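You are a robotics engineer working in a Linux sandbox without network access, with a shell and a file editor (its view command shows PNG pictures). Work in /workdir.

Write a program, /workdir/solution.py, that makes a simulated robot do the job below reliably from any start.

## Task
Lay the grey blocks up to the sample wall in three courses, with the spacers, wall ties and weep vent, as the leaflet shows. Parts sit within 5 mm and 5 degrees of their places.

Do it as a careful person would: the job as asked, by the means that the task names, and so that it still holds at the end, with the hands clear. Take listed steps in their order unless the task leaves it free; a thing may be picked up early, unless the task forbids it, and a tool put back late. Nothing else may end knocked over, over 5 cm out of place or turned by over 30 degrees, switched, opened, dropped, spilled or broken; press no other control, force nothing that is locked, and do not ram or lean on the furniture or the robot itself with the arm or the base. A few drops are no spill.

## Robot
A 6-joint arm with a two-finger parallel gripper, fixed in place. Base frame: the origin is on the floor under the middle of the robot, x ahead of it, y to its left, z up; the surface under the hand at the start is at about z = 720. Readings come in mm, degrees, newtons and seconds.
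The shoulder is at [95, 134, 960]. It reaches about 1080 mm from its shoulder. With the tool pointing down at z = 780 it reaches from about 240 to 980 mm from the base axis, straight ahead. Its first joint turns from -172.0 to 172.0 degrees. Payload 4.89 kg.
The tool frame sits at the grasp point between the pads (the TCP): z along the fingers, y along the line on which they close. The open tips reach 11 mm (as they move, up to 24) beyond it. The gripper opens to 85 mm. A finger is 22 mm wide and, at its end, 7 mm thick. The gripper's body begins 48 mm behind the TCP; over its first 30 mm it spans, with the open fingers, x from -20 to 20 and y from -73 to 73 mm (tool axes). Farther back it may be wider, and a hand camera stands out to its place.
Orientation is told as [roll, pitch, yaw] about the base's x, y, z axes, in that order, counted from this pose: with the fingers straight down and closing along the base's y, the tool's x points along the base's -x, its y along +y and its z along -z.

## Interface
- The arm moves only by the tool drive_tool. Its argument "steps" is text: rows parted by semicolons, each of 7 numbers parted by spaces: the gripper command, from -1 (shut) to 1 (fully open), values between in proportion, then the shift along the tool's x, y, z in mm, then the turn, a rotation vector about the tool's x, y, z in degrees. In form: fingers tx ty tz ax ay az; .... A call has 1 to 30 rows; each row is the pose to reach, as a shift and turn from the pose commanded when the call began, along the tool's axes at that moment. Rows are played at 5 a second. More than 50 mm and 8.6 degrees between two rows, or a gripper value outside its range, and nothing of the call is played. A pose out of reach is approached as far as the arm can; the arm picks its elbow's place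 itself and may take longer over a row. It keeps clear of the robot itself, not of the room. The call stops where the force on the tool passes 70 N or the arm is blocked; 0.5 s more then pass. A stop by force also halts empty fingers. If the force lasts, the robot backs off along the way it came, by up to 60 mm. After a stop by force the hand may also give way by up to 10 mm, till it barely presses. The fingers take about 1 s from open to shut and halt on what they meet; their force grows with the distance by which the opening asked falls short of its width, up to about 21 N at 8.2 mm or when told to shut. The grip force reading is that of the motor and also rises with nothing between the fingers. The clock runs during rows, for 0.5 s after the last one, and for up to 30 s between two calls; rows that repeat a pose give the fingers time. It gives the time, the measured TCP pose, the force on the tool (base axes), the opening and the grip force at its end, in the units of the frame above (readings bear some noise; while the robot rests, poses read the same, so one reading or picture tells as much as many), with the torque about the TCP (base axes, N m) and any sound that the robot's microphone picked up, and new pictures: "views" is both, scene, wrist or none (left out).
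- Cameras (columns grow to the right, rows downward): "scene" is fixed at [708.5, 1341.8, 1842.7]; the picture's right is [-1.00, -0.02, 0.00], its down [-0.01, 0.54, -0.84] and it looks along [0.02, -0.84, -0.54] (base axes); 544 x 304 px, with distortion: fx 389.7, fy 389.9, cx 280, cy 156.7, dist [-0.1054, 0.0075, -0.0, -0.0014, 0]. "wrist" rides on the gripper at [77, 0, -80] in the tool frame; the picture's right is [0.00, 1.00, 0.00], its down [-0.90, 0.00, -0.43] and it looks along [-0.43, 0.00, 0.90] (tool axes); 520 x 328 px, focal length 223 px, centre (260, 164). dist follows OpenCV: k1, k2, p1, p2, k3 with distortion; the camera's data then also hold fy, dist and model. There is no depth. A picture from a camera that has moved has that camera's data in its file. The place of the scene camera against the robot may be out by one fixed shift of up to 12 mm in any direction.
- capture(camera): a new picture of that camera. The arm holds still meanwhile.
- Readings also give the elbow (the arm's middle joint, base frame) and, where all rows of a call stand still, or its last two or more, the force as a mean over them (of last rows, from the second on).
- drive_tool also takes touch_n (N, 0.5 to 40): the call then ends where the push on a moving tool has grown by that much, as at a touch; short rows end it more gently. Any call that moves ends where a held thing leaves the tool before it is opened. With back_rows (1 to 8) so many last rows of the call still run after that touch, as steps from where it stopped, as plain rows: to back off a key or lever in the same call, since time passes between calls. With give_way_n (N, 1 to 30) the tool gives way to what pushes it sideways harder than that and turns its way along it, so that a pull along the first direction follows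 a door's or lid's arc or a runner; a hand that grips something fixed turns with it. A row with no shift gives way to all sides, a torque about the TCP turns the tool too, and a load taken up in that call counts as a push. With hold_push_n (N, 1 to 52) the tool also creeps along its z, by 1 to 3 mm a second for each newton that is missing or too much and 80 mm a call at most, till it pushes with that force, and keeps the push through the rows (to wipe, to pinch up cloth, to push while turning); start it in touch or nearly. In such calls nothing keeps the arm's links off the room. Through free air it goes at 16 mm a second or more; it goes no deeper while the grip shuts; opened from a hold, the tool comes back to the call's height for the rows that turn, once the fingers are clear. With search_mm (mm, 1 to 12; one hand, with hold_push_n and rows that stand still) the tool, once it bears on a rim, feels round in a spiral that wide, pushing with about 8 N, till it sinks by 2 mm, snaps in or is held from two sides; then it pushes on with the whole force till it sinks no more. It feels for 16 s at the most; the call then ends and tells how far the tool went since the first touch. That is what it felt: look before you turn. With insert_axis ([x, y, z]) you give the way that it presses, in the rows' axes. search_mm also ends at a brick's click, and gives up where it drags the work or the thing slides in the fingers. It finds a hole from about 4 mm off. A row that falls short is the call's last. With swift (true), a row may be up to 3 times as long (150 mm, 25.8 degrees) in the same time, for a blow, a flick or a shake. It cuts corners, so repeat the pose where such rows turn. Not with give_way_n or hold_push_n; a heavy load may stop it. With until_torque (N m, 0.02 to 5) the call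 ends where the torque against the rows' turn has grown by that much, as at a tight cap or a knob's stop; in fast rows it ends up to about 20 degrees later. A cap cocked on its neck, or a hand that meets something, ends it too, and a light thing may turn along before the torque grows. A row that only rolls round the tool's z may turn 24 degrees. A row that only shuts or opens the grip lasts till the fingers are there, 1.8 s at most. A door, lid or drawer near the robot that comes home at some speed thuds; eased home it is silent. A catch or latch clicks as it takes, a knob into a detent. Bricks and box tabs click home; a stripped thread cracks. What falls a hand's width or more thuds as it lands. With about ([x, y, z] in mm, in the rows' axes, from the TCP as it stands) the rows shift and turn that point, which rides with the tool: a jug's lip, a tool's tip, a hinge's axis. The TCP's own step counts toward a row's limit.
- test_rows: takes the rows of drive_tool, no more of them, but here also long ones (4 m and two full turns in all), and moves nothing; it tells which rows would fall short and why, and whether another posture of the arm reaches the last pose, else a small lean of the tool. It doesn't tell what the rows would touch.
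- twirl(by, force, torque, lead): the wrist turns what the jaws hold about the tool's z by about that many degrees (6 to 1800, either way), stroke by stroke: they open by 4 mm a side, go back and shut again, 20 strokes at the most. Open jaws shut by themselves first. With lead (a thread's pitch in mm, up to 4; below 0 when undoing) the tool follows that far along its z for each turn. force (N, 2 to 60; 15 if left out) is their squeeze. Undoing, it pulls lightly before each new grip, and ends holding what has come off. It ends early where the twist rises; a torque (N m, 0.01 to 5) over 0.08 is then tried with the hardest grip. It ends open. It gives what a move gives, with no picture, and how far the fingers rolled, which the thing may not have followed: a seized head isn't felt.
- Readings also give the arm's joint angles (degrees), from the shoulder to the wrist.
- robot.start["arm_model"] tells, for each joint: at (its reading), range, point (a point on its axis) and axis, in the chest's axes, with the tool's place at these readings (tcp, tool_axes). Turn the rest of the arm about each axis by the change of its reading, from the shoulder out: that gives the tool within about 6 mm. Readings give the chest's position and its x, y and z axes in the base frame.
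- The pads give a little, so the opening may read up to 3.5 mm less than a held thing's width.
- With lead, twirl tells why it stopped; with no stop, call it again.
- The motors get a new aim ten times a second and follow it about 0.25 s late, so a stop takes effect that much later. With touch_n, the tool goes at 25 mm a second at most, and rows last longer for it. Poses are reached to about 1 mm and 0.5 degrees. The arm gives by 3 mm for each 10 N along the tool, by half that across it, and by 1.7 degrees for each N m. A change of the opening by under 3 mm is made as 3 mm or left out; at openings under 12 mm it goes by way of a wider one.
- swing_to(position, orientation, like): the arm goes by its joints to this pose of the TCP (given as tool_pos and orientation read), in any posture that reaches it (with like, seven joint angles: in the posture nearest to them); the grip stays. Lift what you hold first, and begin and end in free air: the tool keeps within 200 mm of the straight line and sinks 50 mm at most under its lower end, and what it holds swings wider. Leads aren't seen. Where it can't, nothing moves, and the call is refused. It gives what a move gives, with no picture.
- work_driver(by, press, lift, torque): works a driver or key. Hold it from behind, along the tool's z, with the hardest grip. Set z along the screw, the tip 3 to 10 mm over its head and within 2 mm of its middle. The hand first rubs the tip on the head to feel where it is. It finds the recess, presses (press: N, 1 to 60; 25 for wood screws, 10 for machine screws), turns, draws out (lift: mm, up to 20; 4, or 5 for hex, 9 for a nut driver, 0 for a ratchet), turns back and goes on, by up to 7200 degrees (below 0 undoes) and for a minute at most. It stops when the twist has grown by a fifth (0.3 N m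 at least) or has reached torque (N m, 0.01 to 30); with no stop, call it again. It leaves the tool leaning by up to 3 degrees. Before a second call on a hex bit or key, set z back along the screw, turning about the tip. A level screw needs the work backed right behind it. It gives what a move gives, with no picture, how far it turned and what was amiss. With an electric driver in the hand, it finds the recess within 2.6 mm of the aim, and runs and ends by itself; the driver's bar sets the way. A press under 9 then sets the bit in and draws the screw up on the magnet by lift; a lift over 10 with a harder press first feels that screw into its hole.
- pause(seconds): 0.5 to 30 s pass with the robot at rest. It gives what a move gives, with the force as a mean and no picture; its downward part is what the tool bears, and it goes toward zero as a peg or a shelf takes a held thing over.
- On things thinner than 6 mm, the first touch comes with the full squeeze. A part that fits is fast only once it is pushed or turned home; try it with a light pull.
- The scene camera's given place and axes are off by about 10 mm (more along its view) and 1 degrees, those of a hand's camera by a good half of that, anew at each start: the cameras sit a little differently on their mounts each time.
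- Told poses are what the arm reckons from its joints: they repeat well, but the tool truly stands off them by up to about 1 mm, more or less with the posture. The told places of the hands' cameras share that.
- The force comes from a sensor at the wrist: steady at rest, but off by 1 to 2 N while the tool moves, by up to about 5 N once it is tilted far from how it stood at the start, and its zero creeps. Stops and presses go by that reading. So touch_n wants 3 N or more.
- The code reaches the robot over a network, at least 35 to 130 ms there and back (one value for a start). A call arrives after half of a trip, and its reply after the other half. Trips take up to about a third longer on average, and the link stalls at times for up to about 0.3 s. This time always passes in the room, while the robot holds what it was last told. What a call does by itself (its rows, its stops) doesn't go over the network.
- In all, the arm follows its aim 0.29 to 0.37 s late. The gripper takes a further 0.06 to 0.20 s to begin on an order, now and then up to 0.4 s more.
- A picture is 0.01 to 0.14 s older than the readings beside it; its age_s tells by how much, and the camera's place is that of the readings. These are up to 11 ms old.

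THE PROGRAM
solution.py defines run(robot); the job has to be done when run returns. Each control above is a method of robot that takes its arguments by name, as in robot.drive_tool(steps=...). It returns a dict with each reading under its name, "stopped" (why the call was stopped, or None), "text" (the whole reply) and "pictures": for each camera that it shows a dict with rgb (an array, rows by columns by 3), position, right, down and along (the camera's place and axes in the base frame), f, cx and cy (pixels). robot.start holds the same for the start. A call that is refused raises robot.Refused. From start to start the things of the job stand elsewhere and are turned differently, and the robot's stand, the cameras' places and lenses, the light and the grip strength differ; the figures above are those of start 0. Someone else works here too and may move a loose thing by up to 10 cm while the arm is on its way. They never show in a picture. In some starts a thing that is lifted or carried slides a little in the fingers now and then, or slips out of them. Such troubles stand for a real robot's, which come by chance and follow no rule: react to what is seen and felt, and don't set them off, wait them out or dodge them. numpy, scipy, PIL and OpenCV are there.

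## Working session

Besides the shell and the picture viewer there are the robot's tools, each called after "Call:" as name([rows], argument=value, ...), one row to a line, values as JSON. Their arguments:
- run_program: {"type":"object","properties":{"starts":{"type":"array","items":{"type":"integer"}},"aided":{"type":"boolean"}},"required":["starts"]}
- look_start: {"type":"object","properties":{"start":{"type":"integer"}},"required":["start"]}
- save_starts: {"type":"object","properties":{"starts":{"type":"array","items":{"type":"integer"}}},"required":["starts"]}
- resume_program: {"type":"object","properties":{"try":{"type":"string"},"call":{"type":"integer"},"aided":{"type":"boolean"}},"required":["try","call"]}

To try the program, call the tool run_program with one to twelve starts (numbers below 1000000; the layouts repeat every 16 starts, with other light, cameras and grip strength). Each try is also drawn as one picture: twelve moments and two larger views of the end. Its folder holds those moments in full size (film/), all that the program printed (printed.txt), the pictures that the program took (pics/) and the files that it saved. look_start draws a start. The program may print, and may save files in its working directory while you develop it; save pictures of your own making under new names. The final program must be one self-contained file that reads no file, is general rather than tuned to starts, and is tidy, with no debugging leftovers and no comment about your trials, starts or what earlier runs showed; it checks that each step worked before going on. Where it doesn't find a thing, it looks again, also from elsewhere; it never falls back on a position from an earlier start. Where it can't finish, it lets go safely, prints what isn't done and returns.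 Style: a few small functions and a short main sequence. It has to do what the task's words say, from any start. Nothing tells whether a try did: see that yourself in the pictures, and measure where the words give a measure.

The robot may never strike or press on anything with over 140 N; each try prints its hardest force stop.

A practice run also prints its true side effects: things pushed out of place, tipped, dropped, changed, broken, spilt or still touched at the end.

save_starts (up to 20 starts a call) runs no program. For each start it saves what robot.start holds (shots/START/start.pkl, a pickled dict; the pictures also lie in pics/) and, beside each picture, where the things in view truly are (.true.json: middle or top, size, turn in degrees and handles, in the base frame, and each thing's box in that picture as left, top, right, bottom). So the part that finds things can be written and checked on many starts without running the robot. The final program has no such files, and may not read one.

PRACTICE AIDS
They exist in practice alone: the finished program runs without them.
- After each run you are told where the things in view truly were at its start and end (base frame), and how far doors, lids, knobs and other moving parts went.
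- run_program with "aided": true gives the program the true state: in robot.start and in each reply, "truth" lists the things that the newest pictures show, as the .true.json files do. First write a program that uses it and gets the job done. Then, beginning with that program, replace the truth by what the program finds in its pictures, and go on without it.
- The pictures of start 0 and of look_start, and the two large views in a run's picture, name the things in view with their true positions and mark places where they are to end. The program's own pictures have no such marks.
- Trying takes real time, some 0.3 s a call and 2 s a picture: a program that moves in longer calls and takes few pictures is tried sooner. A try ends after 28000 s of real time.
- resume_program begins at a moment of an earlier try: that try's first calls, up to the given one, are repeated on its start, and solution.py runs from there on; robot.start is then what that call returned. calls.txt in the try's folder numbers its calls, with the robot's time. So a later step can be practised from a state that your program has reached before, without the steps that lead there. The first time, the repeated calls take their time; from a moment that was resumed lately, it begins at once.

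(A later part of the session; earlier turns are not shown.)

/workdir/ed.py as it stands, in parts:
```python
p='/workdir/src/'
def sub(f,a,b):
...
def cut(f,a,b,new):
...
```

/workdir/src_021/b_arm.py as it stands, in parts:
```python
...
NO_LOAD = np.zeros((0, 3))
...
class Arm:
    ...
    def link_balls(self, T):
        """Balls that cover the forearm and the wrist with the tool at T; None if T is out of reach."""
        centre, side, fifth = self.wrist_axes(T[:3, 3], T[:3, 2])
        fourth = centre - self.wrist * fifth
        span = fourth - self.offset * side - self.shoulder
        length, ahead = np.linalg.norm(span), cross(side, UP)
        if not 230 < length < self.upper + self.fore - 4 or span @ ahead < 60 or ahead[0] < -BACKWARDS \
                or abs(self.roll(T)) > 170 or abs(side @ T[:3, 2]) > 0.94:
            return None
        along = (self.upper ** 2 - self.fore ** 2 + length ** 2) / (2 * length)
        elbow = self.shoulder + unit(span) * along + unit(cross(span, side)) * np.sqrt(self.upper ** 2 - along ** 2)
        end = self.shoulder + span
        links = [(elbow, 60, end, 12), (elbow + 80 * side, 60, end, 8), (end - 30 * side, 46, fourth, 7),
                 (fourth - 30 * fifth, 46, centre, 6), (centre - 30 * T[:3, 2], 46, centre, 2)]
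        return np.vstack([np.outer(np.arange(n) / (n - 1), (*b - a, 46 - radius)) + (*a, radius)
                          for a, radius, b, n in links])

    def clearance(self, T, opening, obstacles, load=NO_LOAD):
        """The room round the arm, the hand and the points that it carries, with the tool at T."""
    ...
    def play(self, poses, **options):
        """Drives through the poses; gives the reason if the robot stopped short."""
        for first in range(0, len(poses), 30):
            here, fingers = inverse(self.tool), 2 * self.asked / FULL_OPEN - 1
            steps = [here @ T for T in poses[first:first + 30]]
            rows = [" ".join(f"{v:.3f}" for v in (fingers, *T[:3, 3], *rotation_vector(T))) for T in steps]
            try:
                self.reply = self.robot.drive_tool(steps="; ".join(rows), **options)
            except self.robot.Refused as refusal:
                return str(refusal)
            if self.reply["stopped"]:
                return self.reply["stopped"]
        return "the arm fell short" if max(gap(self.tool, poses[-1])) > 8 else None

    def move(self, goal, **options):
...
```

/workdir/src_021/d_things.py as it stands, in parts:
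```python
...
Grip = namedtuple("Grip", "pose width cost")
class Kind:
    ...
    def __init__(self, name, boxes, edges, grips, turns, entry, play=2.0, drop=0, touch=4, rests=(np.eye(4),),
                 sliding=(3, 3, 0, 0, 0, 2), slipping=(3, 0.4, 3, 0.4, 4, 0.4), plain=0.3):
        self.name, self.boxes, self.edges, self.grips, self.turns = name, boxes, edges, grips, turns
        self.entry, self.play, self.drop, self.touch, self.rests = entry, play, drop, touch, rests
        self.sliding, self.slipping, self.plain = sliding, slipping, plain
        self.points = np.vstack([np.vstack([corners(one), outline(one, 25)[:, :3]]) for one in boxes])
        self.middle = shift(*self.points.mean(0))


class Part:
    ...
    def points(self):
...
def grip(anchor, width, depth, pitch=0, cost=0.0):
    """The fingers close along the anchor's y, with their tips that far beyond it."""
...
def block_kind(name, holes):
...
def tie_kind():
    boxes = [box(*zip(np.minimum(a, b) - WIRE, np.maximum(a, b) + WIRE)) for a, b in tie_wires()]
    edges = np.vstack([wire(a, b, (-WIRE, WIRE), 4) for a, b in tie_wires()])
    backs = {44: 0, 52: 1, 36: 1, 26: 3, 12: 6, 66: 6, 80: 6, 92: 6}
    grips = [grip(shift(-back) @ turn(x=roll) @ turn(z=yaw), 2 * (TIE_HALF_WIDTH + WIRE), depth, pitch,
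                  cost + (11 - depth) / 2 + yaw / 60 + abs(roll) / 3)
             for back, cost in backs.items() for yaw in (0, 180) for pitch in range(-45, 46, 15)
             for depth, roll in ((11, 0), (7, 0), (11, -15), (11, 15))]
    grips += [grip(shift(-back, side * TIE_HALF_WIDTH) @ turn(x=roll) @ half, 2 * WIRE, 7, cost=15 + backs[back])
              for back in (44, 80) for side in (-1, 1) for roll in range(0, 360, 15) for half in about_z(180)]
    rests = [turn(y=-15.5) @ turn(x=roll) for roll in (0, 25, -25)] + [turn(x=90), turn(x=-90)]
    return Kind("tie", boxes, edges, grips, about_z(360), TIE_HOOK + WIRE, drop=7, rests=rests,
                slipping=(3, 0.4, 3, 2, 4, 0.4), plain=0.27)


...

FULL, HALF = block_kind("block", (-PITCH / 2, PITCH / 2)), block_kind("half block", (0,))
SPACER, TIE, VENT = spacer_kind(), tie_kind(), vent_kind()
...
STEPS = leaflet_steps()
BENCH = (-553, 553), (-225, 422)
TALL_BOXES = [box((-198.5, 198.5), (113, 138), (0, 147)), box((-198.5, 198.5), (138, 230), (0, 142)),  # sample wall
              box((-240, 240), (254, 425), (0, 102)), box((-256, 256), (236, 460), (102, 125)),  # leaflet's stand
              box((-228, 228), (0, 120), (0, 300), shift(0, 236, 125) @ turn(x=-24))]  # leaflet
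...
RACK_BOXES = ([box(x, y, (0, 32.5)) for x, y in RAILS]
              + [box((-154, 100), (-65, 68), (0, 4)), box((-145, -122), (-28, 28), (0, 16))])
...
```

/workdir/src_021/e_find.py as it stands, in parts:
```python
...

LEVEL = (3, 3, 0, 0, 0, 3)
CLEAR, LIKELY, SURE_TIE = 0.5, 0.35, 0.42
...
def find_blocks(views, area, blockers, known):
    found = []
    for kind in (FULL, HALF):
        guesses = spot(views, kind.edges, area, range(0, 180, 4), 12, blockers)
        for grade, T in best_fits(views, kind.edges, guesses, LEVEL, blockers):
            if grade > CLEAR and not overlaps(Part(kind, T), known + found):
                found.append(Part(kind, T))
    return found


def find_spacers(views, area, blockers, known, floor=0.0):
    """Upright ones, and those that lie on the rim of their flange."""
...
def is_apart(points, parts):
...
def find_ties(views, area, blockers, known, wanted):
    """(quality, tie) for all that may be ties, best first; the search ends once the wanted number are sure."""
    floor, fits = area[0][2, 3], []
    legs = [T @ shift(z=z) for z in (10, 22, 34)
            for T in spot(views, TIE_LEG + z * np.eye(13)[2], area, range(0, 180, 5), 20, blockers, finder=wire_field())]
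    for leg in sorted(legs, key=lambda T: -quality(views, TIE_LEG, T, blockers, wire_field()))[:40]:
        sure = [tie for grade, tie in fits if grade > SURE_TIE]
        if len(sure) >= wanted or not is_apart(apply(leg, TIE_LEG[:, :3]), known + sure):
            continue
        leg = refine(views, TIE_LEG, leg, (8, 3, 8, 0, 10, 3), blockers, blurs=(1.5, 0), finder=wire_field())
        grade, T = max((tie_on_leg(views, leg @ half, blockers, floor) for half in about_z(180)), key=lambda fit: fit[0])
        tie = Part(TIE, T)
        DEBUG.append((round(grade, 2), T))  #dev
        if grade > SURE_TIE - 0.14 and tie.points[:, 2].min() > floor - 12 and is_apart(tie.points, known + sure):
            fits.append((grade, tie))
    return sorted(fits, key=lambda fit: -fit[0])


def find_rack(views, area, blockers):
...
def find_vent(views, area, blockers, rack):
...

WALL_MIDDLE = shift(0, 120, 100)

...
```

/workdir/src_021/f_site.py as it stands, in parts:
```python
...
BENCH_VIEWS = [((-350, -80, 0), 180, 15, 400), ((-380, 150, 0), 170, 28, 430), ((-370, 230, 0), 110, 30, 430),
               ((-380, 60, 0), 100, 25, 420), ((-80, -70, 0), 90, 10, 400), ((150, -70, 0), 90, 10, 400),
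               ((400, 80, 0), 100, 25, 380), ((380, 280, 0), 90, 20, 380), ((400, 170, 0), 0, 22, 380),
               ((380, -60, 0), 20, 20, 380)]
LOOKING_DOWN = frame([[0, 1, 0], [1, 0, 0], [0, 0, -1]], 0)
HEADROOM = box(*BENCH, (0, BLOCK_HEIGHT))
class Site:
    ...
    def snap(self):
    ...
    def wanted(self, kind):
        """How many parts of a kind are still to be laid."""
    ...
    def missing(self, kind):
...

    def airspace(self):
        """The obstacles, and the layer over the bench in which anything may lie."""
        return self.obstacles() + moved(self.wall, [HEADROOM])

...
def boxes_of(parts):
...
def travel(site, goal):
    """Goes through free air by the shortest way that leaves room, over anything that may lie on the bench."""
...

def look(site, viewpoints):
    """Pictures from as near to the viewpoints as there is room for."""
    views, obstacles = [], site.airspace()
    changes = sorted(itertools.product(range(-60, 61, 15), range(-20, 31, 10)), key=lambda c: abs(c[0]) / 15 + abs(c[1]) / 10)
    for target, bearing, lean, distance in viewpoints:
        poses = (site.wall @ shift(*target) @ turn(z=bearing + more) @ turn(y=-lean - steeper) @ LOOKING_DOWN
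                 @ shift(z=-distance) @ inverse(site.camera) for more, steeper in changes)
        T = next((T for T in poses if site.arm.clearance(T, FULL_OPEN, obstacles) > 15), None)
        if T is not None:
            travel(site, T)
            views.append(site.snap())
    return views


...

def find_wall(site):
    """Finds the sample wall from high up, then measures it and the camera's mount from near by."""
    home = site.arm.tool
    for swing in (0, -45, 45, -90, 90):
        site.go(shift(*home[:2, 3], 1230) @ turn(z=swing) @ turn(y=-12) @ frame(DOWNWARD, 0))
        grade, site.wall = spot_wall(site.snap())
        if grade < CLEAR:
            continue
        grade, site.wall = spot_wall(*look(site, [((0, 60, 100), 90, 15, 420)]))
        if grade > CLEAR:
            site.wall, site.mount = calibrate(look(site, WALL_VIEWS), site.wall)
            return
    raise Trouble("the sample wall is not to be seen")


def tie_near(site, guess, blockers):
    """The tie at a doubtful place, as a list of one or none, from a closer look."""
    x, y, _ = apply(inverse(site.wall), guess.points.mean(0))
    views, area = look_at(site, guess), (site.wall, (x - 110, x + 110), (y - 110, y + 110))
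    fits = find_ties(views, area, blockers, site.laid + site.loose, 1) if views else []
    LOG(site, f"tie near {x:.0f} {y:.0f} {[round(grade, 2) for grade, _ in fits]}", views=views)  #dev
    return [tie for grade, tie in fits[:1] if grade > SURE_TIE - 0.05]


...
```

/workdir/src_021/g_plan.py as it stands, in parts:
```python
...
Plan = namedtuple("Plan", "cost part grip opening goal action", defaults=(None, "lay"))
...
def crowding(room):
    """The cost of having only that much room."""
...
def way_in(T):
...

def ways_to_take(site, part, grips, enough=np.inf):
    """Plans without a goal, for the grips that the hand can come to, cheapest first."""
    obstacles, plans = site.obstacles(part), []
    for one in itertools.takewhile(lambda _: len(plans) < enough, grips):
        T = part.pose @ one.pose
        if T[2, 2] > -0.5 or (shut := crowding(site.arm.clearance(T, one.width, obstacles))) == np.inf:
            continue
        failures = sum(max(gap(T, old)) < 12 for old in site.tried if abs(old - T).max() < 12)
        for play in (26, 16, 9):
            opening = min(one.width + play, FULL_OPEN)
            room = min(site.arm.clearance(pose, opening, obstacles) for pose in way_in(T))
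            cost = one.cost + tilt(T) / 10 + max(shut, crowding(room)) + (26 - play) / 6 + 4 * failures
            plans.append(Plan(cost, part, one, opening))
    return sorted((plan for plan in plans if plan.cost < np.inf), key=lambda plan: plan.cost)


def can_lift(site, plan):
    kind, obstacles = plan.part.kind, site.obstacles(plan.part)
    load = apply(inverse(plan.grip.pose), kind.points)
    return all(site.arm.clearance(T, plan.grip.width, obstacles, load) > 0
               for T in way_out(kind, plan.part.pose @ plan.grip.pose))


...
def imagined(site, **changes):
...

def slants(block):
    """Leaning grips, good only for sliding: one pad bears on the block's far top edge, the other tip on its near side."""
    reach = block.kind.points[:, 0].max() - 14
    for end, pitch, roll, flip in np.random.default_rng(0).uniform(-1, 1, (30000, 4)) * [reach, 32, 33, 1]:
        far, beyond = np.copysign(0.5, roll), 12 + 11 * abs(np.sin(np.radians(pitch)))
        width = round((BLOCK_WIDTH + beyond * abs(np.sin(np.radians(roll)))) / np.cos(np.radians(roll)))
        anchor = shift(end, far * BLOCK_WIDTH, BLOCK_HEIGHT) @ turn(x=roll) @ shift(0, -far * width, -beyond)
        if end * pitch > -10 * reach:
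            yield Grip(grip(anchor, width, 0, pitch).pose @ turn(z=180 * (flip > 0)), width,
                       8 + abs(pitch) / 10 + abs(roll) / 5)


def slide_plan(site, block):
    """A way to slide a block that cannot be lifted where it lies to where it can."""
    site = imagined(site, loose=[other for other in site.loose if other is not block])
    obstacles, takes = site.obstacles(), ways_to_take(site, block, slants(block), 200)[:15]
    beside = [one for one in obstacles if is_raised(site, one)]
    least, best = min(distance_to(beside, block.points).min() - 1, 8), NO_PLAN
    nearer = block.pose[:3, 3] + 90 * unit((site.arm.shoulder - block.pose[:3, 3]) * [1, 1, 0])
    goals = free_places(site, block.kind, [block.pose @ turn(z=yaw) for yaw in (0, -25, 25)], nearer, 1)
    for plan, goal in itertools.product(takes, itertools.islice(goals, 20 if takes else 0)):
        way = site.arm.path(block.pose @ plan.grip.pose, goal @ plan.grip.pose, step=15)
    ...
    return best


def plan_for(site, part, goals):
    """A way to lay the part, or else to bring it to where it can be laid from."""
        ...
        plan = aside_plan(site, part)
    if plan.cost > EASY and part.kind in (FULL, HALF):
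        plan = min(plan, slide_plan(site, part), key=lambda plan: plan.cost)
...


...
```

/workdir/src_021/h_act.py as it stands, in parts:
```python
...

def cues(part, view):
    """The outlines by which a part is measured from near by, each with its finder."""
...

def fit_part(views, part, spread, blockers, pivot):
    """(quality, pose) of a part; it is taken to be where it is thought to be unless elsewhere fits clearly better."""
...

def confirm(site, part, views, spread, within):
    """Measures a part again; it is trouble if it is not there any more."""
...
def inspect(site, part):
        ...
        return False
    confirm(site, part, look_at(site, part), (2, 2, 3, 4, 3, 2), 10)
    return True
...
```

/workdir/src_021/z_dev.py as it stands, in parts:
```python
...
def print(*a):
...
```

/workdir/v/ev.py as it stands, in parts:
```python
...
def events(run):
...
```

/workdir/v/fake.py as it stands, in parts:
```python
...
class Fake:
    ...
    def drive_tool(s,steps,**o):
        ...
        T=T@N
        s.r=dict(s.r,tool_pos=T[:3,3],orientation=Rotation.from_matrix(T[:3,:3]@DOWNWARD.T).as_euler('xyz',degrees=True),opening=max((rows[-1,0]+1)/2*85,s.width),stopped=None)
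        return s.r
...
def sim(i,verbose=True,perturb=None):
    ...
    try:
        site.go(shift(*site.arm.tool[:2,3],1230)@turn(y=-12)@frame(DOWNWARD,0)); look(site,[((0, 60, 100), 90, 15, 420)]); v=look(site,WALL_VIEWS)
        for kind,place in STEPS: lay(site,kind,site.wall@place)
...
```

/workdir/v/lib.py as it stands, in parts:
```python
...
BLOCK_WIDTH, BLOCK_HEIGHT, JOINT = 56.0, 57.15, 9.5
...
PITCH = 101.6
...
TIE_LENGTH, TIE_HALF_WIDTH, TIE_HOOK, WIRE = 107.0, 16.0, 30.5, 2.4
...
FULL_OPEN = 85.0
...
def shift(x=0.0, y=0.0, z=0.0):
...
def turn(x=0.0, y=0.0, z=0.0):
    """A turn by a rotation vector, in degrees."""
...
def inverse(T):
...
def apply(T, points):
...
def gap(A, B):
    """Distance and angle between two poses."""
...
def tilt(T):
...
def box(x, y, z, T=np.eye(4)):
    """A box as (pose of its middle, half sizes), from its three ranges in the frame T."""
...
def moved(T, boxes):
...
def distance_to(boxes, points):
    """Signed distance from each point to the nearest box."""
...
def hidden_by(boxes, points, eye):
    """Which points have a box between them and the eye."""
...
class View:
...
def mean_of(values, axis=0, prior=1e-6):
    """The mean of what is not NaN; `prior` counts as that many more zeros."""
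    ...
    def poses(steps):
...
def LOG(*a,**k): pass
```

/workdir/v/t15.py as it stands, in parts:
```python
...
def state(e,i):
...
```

View /workdir/v/a.png

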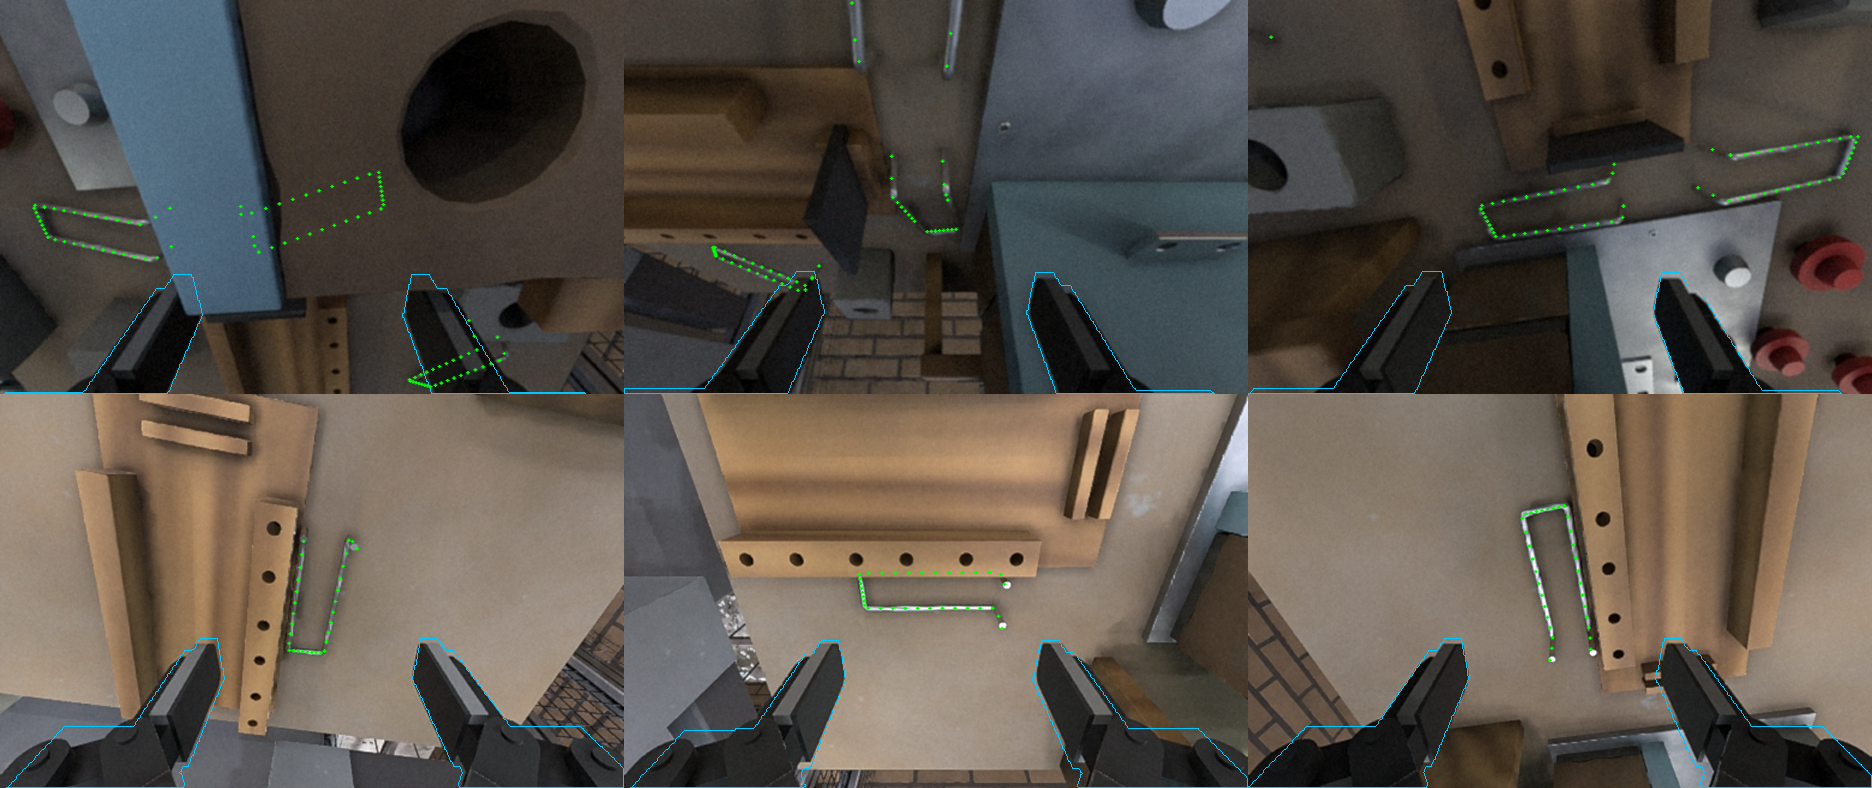

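```bash
cd /workdir && python3 - <<'E'
from ed import *
sub('b_arm.py','''        links = [(elbow, 60, end, 12), (elbow + 80 * side, 60, end, 8), (end - 30 * side, 46, fourth, 7),
                 (fourth - 30 * fifth, 46, centre, 6), (centre - 30 * T[:3, 2], 46, centre, 2)]
        return np.vstack([np.outer(np.arange(n) / (n - 1), (*b - a, 46 - radius)) + (*a, radius)
                          for a, radius, b, n in links])
''','''        links = [(elbow, end, 67, 12), (elbow + 80 * side, end, 67, 8), (end - 30 * side, fourth, 50, 7),
                 (fourth - 30 * fifth, centre, 50, 6), (centre - 30 * T[:3, 2], centre, 50, 2)]
        return np.vstack([np.outer(np.arange(n) / (n - 1), (*b - a, 0)) + (*a, radius) for a, b, radius, n in links])
''')
sub('b_arm.py','''        return "the arm fell short" if max(gap(self.tool, poses[-1])) > 8 else None
''','''        is_short = "out of reach" in self.reply["text"] and max(gap(self.tool, poses[-1])) > 3
        return "the arm fell short" if is_short else None
''')
sub('f_site.py','''    home = site.arm.tool
''','')
sub('f_site.py','shift(*home[:2, 3], 1230)','shift(*LOOKOUT)')
sub('f_site.py','''LOOKING_DOWN =''','''LOOKOUT = 550, -150, 1230
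LOOKING_DOWN =''')
cut('f_site.py','def look(site','def find_wall(','''def look(site, viewpoints, points=NO_LOAD):
    """Pictures from as near to the viewpoints as there is room for, and from where the points are least hidden."""
    views, obstacles, blockers = [], site.airspace(), site.blockers()
    for target, bearing, lean, distance in viewpoints:
        choices = []
        for more, steeper in itertools.product(range(-60, 61, 15), range(-20, 31, 10)):
            camera = (site.wall @ shift(*target) @ turn(z=bearing + more) @ turn(y=-lean - steeper) @ LOOKING_DOWN
                      @ shift(z=-distance))
            if site.arm.clearance(T := camera @ inverse(site.camera), FULL_OPEN, obstacles) > 15:
                hidden = mean_of(hidden_by(blockers, points, camera[:3, 3]))
                choices.append((abs(more) / 15 + abs(steeper) / 10 + 15 * hidden, T))
        if choices:
            travel(site, min(choices, key=lambda choice: choice[0])[1])
            views.append(site.snap())
    return views


def look_at(site, part):
    target = apply(inverse(site.wall), part.points.mean(0))
    return look(site, [(target, bearing, 25, 210) for bearing in (10, 90, 170)], part.points)


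''')
sub('f_site.py','''    def airspace(self):''','''    def blockers(self):
        """What is big enough to hide a part."""
        blocks = [part for part in self.loose + self.laid if part.kind in BLOCKS]
        return moved(self.wall, TALL_BOXES) + self.rack + boxes_of(blocks)

    def airspace(self):''')
sub('d_things.py','''FULL, HALF = block_kind("block", (-PITCH / 2, PITCH / 2)), block_kind("half block", (0,))''','''BLOCKS = FULL, HALF = block_kind("block", (-PITCH / 2, PITCH / 2)), block_kind("half block", (0,))''')
sub('e_find.py','for kind in (FULL, HALF):','for kind in BLOCKS:')
sub('g_plan.py','part.kind in (FULL, HALF):','part.kind in BLOCKS:')
cut('f_site.py','def tie_near(',None,'''def tie_near(site, guess):
    """The tie at a doubtful place, as a list of one or none, from a closer look."""
    x, y, _ = apply(inverse(site.wall), guess.points.mean(0))
    views, area = look_at(site, guess), (site.wall, (x - 110, x + 110), (y - 110, y + 110))
    for _, tie in find_ties(views, area, site.blockers(), site.laid + site.loose, 1)[:1] if views else ():
        grade, tie.pose = fit_part(views, tie, ASKEW, site.blockers(), TIE.middle)
        LOG(site, "tie near", tie, views, tie.pose, grade)  #dev
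        if grade > SURE_TIE:
            return [tie]
    return []


def survey(site, swing=0):
    """Finds the rack and all loose parts anew; `swing` turns the bearings for another look."""
    site.arm.asked = FULL_OPEN
    views = look(site, [(target, bearing + swing, *rest) for target, bearing, *rest in BENCH_VIEWS])
    area, site.loose, site.rack = (site.wall, (-590, 590), (-260, 440)), [], []
    rack = find_rack(views, area, site.blockers())
    site.loose += find_blocks(views, area, site.blockers(), site.laid)
    site.loose += find_spacers(views, area, site.blockers(), site.laid + site.loose)
    site.rack = moved(rack, RACK_BOXES)
    site.loose += find_vent(views, area, site.blockers(), rack) if site.wanted(VENT) else []
    for grade, tie in find_ties(views, area, site.blockers(), site.laid + site.loose, site.wanted(TIE))[:5]:
        if site.missing(TIE) and is_apart(tie.points, site.loose):
            site.loose += [tie] if grade > SURE_TIE else tie_near(site, tie)
    site.surveyed = True
    LOG(site, "survey", views=views)  #dev
''')
# move cues/fit_part to the finding section
s=open('src/h_act.py').read(); a=s.index('def cues('); b=s.index('def confirm(')
blk=s[a:b]; open('src/h_act.py','w').write(s[:a]+s[b:])
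sub('e_find.py','WALL_MIDDLE = shift',blk+'WALL_MIDDLE = shift')
sub('e_find.py','LEVEL = (3, 3, 0, 0, 0, 3)','LEVEL, ASKEW = (3, 3, 0, 0, 0, 3), (2, 2, 3, 4, 3, 2)')
sub('h_act.py','look_at(site, part), (2, 2, 3, 4, 3, 2), 10)','look_at(site, part), ASKEW, 10)')
sub('e_find.py','for z in (10, 22, 34)','for z in (3, 13, 24, 35)')
sub('e_find.py','''    floor, fits = area[0][2, 3], []''','''    floor, over_bench, fits = area[0][2, 3], [box(*BENCH, (-12, 300), area[0])], []''')
sub('e_find.py','''        if grade > SURE_TIE - 0.14 and tie.points[:, 2].min() > floor - 12 and is_apart(tie.points, known + sure):''','''        if grade > SURE_TIE - 0.14 and tie.points[:, 2].min() > floor - 12 and is_apart(tie.points, known + sure) \\
                and distance_to(over_bench, tie.points).mean() < 0:''')
# pinches
sub('d_things.py','''    grips += [grip(shift(-back, side * TIE_HALF_WIDTH) @ turn(x=roll) @ half, 2 * WIRE, 7, cost=15 + backs[back])
              for back in (44, 80) for side in (-1, 1) for roll in range(0, 360, 15) for half in about_z(180)]
''','''    pinches = [(shift(-back, side * TIE_HALF_WIDTH) @ turn(x=roll), 15 + backs[back])
               for back in (44, 80, 12) for side in (-1, 1) for roll in range(0, 360, 15)]
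    pinches += [(shift(0, side * TIE_HALF_WIDTH, 10 - TIE_HOOK) @ turn(y=90) @ turn(x=roll), 18)
                for side in (-1, 1) for roll in range(0, 360, 45)]
    grips += [grip(anchor @ half, 2 * WIRE, 7, pitch, cost)
              for anchor, cost in pinches for half in about_z(180) for pitch in (0, -22, 22, -45, 45, -68, 68)]
''')
sub('d_things.py','''        self.name, self.boxes, self.edges, self.grips, self.turns = name, boxes, edges, grips, turns
''','''        self.name, self.boxes, self.edges, self.turns = name, boxes, edges, turns
        self.grips = sorted(grips, key=lambda one: one.cost)
''')
cut('g_plan.py','def ways_to_take(','def can_lift(','''def approaches(site, part, one, obstacles):
    """Plans without a goal for one grip, with the fingers opened more or less wide."""
    T = part.pose @ one.pose
    if T[2, 2] > -0.4 or (shut := crowding(site.arm.clearance(T, one.width, obstacles))) == np.inf:
        return
    failures = sum(max(gap(T, old)) < 12 for old in site.tried if abs(old - T).max() < 12)
    for play in (26, 16, 9):
        opening = min(one.width + play, FULL_OPEN)
        room = min(site.arm.clearance(pose, opening, obstacles) for pose in way_in(T))
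        cost = one.cost + tilt(T) / 10 + max(shut, crowding(room)) + (26 - play) / 6 + 4 * failures
        if cost < np.inf:
            yield Plan(cost, part, one, opening)


def ways_to_take(site, part, grips):
    """Plans without a goal, cheapest first, for those grips that the hand can come to; the grips go by their cost."""
    obstacles, waiting = site.obstacles(part), []
    for one in grips:
        while waiting and waiting[0].cost <= one.cost:
            yield waiting.pop(0)
        waiting = sorted([*waiting, *approaches(site, part, one, obstacles)], key=lambda plan: plan.cost)
    yield from waiting


''')
cut('g_plan.py','def slants(','    beside = [one','''def slant(end, pitch, roll, flip):
    """A leaning grip, good only for sliding: one pad bears on the block's far top edge, the other tip on its near side."""
    far, beyond = np.copysign(0.5, roll), 12 + 11 * abs(np.sin(np.radians(pitch)))
    width = round((BLOCK_WIDTH + beyond * abs(np.sin(np.radians(roll)))) / np.cos(np.radians(roll)))
    anchor = shift(end, far * BLOCK_WIDTH, BLOCK_HEIGHT) @ turn(x=roll) @ shift(0, -far * width, -beyond)
    return Grip(grip(anchor, width, 0, pitch).pose @ turn(z=180 * (flip > 0)), width, 8 + abs(pitch) / 10 + abs(roll) / 5)


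def slants(site, block):
    """The best leaning grips, found by narrowing in on those that leave room."""
    def cost(shares):
        one = slant(*shares * span)
        room = site.arm.clearance(block.pose @ one.pose, one.width + 9, obstacles)
        return one.cost + 2 * max(0, 10 - room) + 10 * (shares[0] * shares[1] < -0.2)
    span, obstacles = np.array([block.kind.points[:, 0].max() - 14, 62, 33, 1]), site.obstacles(block)
    random, best = np.random.default_rng(0), []
    tried = random.uniform(-1, 1, (3000, 4))
    for scatter in (0.15, 0.07, 0.03):
        best = sorted([*best, *tried], key=cost)[:30]
        tried = np.clip(np.repeat(best, 20, 0) + scatter * random.standard_normal((600, 4)), -1, 1)
    return sorted((slant(*shares * span) for shares in best), key=lambda one: one.cost)


def slide_plan(site, block):
    """A way to slide a block that cannot be lifted where it lies to where it can."""
    site = imagined(site, loose=[other for other in site.loose if other is not block])
    obstacles, takes = site.obstacles(), list(ways_to_take(site, block, slants(site, block)))[:15]
''')
E
sed -i 's/stopped=None)/stopped=None,text="")/' v/fake.py; sed -i 's/shift(\*site.arm.tool\[:2,3\],1230)/shift(*LOOKOUT)/' v/fake.py; ./build.sh dev; cd v; cat > t21.py <<'E'
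from t15 import *
def last(run,i,n=None):
    E=events(run); e=[e for e in E if e['tag']=='survey' and (n is None or e['n']==n)][-1]; return state(e,i)
def show(s,p,t):
    W=inverse(s.wall)
    if not p.part: print('   none',f'{time.time()-t:.1f}s'); return
    T=p.part.pose@p.grip.pose
    print('  ',p.action,round(p.cost,1),'gripcost',round(p.grip.cost,1),'w',p.grip.width,p.grip.pose[:3,3],'along',(W@T)[:3,2],'to',(W@p.goal)[:3,3],(W@p.goal)[2,:3],f'{time.time()-t:.1f}s')
if __name__=='__main__':
  for run,i in (('018_start36',4),('021_start51',3)):
    s=last(run,i); far=s.loose[0]
    for laid in (0,9,17):
        s2=imagined(s,laid=s.laid[:laid]); t=time.time(); print(run,laid,len(list(ways_to_take(s2,far,slants(s2,far))))); show(s2,slide_plan(s2,far),t)
  s=last('021_start50',2,708); tie=[p for p in s.loose if p.kind is TIE][0]
  for k in range(3):
    t=time.time(); p=plan_for(s,tie,[s.wall@STEPS[16][1]]); show(s,p,t)
    if not p.part or p.action=='lay': break
    tie.pose=p.goal
E
OMP_NUM_THREADS=1 python3 t21.py
```

```text
1459 ../solution.py
018_start36 0 52
   slide 21.4 gripcost 14.0 w 67 [-63.68   3.72  46.16] along [-0.22  0.39 -0.89] to [-360.  100.    0.] [0. 0. 1.] 2.8s
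018_start36 9 52
   slide 21.4 gripcost 14.0 w 67 [-63.68   3.72  46.16] along [-0.22  0.39 -0.89] to [-360.  100.    0.] [0. 0. 1.] 3.0s
018_start36 17 31
   slide 22.1 gripcost 14.0 w 67 [-63.68   3.72  46.16] along [-0.22  0.39 -0.89] to [-390.   70.    0.] [0. 0. 1.] 5.4s
021_start51 0 0
   none 2.7s
021_start51 9 0
   none 3.5s
021_start51 17 0
   none 3.7s
   none 26.0s
```

```bash
cd /workdir && wc -l src/*.py && cat src/a_geom.py src/b_arm.py
```

```text
  145 src/a_geom.py
  130 src/b_arm.py
  228 src/c_view.py
  144 src/d_things.py
   16 src/dev_cab.py
   45 src/dev_phys.py
   22 src/dev_probe.py
   41 src/dev_survey.py
  154 src/e_find.py
  171 src/f_site.py
  219 src/g_plan.py
  225 src/h_act.py
   43 src/z_dev.py
 1583 total
"""Builds the block leaf of a cavity wall, step by step as the leaflet shows.

Poses are 4 x 4 matrices in the base frame, in mm. The wall's frame lies on the bench top under the
middle of the row of pegs: x runs along the wall, y towards the sample wall, z up.
"""
import copy
import heapq
import itertools
from collections import namedtuple
from functools import lru_cache

import cv2
import numpy as np
from scipy.ndimage import maximum_filter
from scipy.optimize import least_squares
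from scipy.signal import fftconvolve
from scipy.spatial.transform import Rotation

BENCH_Z = 720.0
PLATE = 8.0
BLOCK_WIDTH, BLOCK_HEIGHT, JOINT = 56.0, 57.15, 9.5
COURSE = BLOCK_HEIGHT + JOINT
PITCH = 101.6
HOLE_RADIUS, STUD, STUD_FOOT, STUD_TIP, FLANGE = 14.85, 14.0, 13.5, 10.4, 25.0
PEGS = PITCH * np.array([-1.5, -0.5, 0.5, 1.5])
BRICK_HOLES = np.array([[x, 183.8, 142.0] for x in (-156.6, -101.6, -46.6, 46.6, 101.6, 156.6)])
BRICK_HOLE_RADIUS = 17.0
BRACKETS = np.array([[-PITCH, 94.7, PLATE + BLOCK_HEIGHT], [PITCH, 94.7, PLATE + BLOCK_HEIGHT],
                     [0.0, 94.7, PLATE + BLOCK_HEIGHT + COURSE]])
TIE_LENGTH, TIE_HALF_WIDTH, TIE_HOOK, WIRE = 107.0, 16.0, 30.5, 2.4
VENT_SIZE = np.array([68.0, 7.0, 62.5])
FULL_OPEN = 85.0
UP = np.array([0.0, 0.0, 1.0])
DOWNWARD = np.diag([-1.0, 1.0, -1.0])


class Trouble(Exception):
    """A move that did not work; it may be tried again after a fresh look."""


# ---------------------------------------------------------------- geometry

def frame(rotation, position):
    T = np.eye(4)
    T[:3, :3], T[:3, 3] = rotation, position
    return T


def shift(x=0.0, y=0.0, z=0.0):
    return frame(np.eye(3), (x, y, z))


def turn(x=0.0, y=0.0, z=0.0):
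    """A turn by a rotation vector, in degrees."""
    return frame(cv2.Rodrigues(np.radians([x, y, z]).astype(float))[0], 0)


def nudges(rows):
    """Poses from rows of three shifts and a rotation vector."""
    poses = np.tile(np.eye(4), (len(rows), 1, 1))
    poses[:, :3, :3], poses[:, :3, 3] = Rotation.from_rotvec(rows[:, 3:], degrees=True).as_matrix(), rows[:, :3]
    return poses


def nudge(six):
    return nudges(np.array([six], float))[0]


def inverse(T):
    return frame(T[:3, :3].T, -T[:3, :3].T @ T[:3, 3])


def apply(T, points):
    return np.asarray(points, float) @ T[:3, :3].T + T[:3, 3]


def unit(v):
    return v / (np.linalg.norm(v, axis=-1, keepdims=True) + 1e-12)


def cross(a, b):
    return np.array([a[1] * b[2] - a[2] * b[1], a[2] * b[0] - a[0] * b[2], a[0] * b[1] - a[1] * b[0]])


def rotation_vector(T):
    return Rotation.from_matrix(T[:3, :3]).as_rotvec(degrees=True)


def gap(A, B):
    """Distance and angle between two poses."""
    return np.linalg.norm(A[:3, 3] - B[:3, 3]), np.linalg.norm(rotation_vector(inverse(A) @ B))


def heading(T):
    return np.degrees(np.arctan2(T[1, 0], T[0, 0]))


def tilt(T):
    return np.degrees(np.arccos(np.clip(abs(T[2, 2]), 0, 1)))


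def circle(count):
    angle = np.linspace(0, 2 * np.pi, count, endpoint=False)
    return np.c_[np.cos(angle), np.sin(angle), 0 * angle]


def box(x, y, z, T=np.eye(4)):
    """A box as (pose of its middle, half sizes), from its three ranges in the frame T."""
    low, high = np.array([x, y, z], float).T
    return T @ shift(*(low + high) / 2), abs(high - low) / 2


def moved(T, boxes):
    return [(T @ middle, half) for middle, half in boxes]


def corners(one_box):
    middle, half = one_box
    return apply(middle, half * np.array(list(itertools.product((-1, 1), repeat=3))))


def in_box_frames(points, boxes):
    """The points in each box's frame and the boxes' half sizes, indexed by axis, box and point."""
    middles, halves = (np.array(column, np.float32) for column in zip(*boxes))
    axes = middles[:, :3, :3].transpose(2, 0, 1)
    local = axes.reshape(-1, 3) @ np.float32(points).T
    return local.reshape(3, len(boxes), -1) - (axes * middles[:, :3, 3]).sum(2)[..., None], halves.T[..., None]


def distance_to(boxes, points):
    """Signed distance from each point to the nearest box."""
    local, half = in_box_frames(points, boxes)
    out = abs(local) - half
    return (np.sqrt((np.maximum(out, 0) ** 2).sum(0)) + np.minimum(out.max(0), 0)).min(0)


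def hidden_by(boxes, points, eye):
    """Which points have a box between them and the eye."""
    if not boxes or not len(points):
        return np.zeros(len(points), bool)
    start, half = in_box_frames(points + 3 * unit(eye - points), boxes)
    ray = in_box_frames(eye[None], boxes)[0] - start + 1e-9
    a, b = (-half - start) / ray, (half - start) / ray
    enter, leave = np.minimum(a, b).max(0), np.maximum(a, b).min(0)
    return (np.maximum(enter, 0) < np.minimum(leave, 1)).any(0)

# ---------------------------------------------------------------- the arm

NO_LOAD = np.zeros((0, 3))
BACKWARDS = np.sin(np.radians(12))  # swung farther round, the arm meets the robot's body


def tip_reach(opening):
    """How far the fingertips stand beyond the TCP; the linkage pushes them out as they shut."""
    return np.sqrt(57.5 ** 2 - (opening / 2 - 5.7) ** 2) - 33.0


def finger_boxes(opening, margin=0.0):
    tip, inner, m = tip_reach(opening), opening / 2, margin
    return [box((-w - m, w + m), (side * (inner - m), side * (inner + thick + m)), (tip - back, tip - front + m))
            for side in (-1, 1) for w, thick, front, back in ((11, 7, 1, 40), (7, 13, 4, 45), (13, 27, 44, 90))]


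@lru_cache
def hand_balls(opening):
    """Balls (x, y, z, radius) in the tool's frame that cover the fingers, the body and the camera."""
    tip, inner = tip_reach(opening), opening / 2
    layers = [(tip - back, inner + thick, wide) for back, thick, wide in
              ((0, 7, 11), (6, 7.5, 11), (12, 9, 11), (20, 11, 11), (30, 13, 11), (38, 15, 13), (47, 30, 16))]
    layers += [(z, max(outer, inner + 33), 20) for z, outer in ((-40, 44), (-49, 54), (-58, 62), (-70, 62), (-82, 62))]
    fingers = [(x * wide, side * y, z, 0) for z, outer, wide in layers
               for side in (-1, 1) for x in (-1, 0, 1) for y in (inner, (inner + outer) / 2, outer)]
    collar = [(x, y, z, 8) for x, y, _ in 47 * circle(24) for z in (-90, -105, -120)]
    body = [(0, y, -68, 21) for y in (-20, 0, 20)] + [(0, 0, z, 44) for z in range(-125, -280, -25)]
    camera = [(x, y, z, 20) for x, z in ((77, -95), (85, -114), (55, -112)) for y in (-5, 5)]
    return np.array(fingers + collar + body + camera, float)


class Arm:
    """Kinematics and straight moves."""

    def __init__(self, robot):
        self.robot, self.reply, self.asked = robot, robot.start, FULL_OPEN
        model = robot.start["arm_model"]
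        point, side = np.array(model["point"]), np.array(model["axis"][1])
        self.shoulder = point[0] + robot.start["chest position"]
        flat = point - np.outer((point - point[0]) @ side, side)
        self.upper, self.fore = np.linalg.norm(flat[3] - flat[1]), np.linalg.norm(flat[4] - flat[3])
        self.offset = (point[5] - point[0]) @ side
        self.wrist = abs((point[6] - point[5]) @ model["axis"][5])
        self.hand = abs((model["tcp"] - point[5]) @ model["axis"][6])

    @property
    def tool(self):
        rotation = Rotation.from_euler("xyz", self.reply["orientation"], degrees=True).as_matrix()
        return frame(rotation @ DOWNWARD, self.reply["tool_pos"])

    @property
    def opening(self):
        return self.reply["opening"]

    def wrist_axes(self, position, along):
        """The wrist's centre, the axis of the elbow and the axis of the fifth joint."""
        centre = position - self.hand * along
        x, y, _ = centre - self.shoulder
        swing = np.arctan2(y, x) - np.arcsin(min(1, self.offset / np.hypot(x, y)))
        side = np.array([-np.sin(swing), np.cos(swing), 0])
        return centre, side, unit(cross(along, side))

    def roll(self, T):
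        """The angle of the last joint."""
        fifth = self.wrist_axes(T[:3, 3], T[:3, 2])[2]
        return np.degrees(np.arctan2(fifth @ T[:3, 1], -fifth @ T[:3, 0]))

    def link_balls(self, T):
        """Balls that cover the forearm and the wrist with the tool at T; None if T is out of reach."""
        centre, side, fifth = self.wrist_axes(T[:3, 3], T[:3, 2])
        fourth = centre - self.wrist * fifth
        span = fourth - self.offset * side - self.shoulder
        length, ahead = np.linalg.norm(span), cross(side, UP)
        if not 230 < length < self.upper + self.fore - 4 or span @ ahead < 60 or ahead[0] < -BACKWARDS \
                or abs(self.roll(T)) > 170 or abs(side @ T[:3, 2]) > 0.94:
            return None
        along = (self.upper ** 2 - self.fore ** 2 + length ** 2) / (2 * length)
        elbow = self.shoulder + unit(span) * along + unit(cross(span, side)) * np.sqrt(self.upper ** 2 - along ** 2)
        end = self.shoulder + span
        links = [(elbow, end, 67, 12), (elbow + 80 * side, end, 67, 8), (end - 30 * side, fourth, 50, 7),
                 (fourth - 30 * fifth, centre, 50, 6), (centre - 30 * T[:3, 2], centre, 50, 2)]
        return np.vstack([np.outer(np.arange(n) / (n - 1), (*b - a, 0)) + (*a, radius) for a, b, radius, n in links])

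    def clearance(self, T, opening, obstacles, load=NO_LOAD):
        """The room round the arm, the hand and the points that it carries, with the tool at T."""
        links = self.link_balls(T)
        if links is None:
            return -np.inf
        hand = hand_balls(opening)
        room = distance_to(obstacles, np.vstack([apply(T, load), apply(T, hand[:, :3]), links[:, :3]]))
        return (room - np.concatenate([np.zeros(len(load)), hand[:, 3], links[:, 3]])).min()

    def path(self, start, goal, step=40.0, angle=7.5):
        """A straight way that starts and ends gently, keeps level things level and the last joint in range."""
        *_, z, w = Rotation.from_matrix(goal[:3, :3] @ start[:3, :3].T).as_quat()
        yaw = 2 * np.degrees(np.arctan2(z, w))
        yaw += 360 * round((self.roll(start) - self.roll(goal) - yaw) / 360)
        swing, way = rotation_vector(turn(z=-yaw) @ goal @ inverse(start)), (goal - start)[:3, 3]
        rows = int(np.ceil(max(np.linalg.norm(way) / step, np.hypot(yaw, np.linalg.norm(swing)) / angle, 0.5)))
        marks = np.r_[(np.arange(rows) + 0.5) / rows, 1, 1]
        return [frame((turn(z=s * yaw) @ turn(*s * swing) @ start)[:3, :3], start[:3, 3] + s * way) for s in marks]

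    def play(self, poses, **options):
        """Drives through the poses; gives the reason if the robot stopped short."""
        for first in range(0, len(poses), 30):
            here, fingers = inverse(self.tool), 2 * self.asked / FULL_OPEN - 1
            steps = [here @ T for T in poses[first:first + 30]]
            rows = [" ".join(f"{v:.3f}" for v in (fingers, *T[:3, 3], *rotation_vector(T))) for T in steps]
            try:
                self.reply = self.robot.drive_tool(steps="; ".join(rows), **options)
            except self.robot.Refused as refusal:
                return str(refusal)
            if self.reply["stopped"]:
                return self.reply["stopped"]
        is_short = "out of reach" in self.reply["text"] and max(gap(self.tool, poses[-1])) > 3
        return "the arm fell short" if is_short else None

    def move(self, goal, **options):
        return self.play(self.path(self.tool, goal), **options)

    def set_fingers(self, opening):
        self.asked = float(np.clip(opening, 0, FULL_OPEN))
        self.play([self.tool] * 2)

    def is_holding(self):
        self.set_fingers(0)
        return self.opening > 2
```

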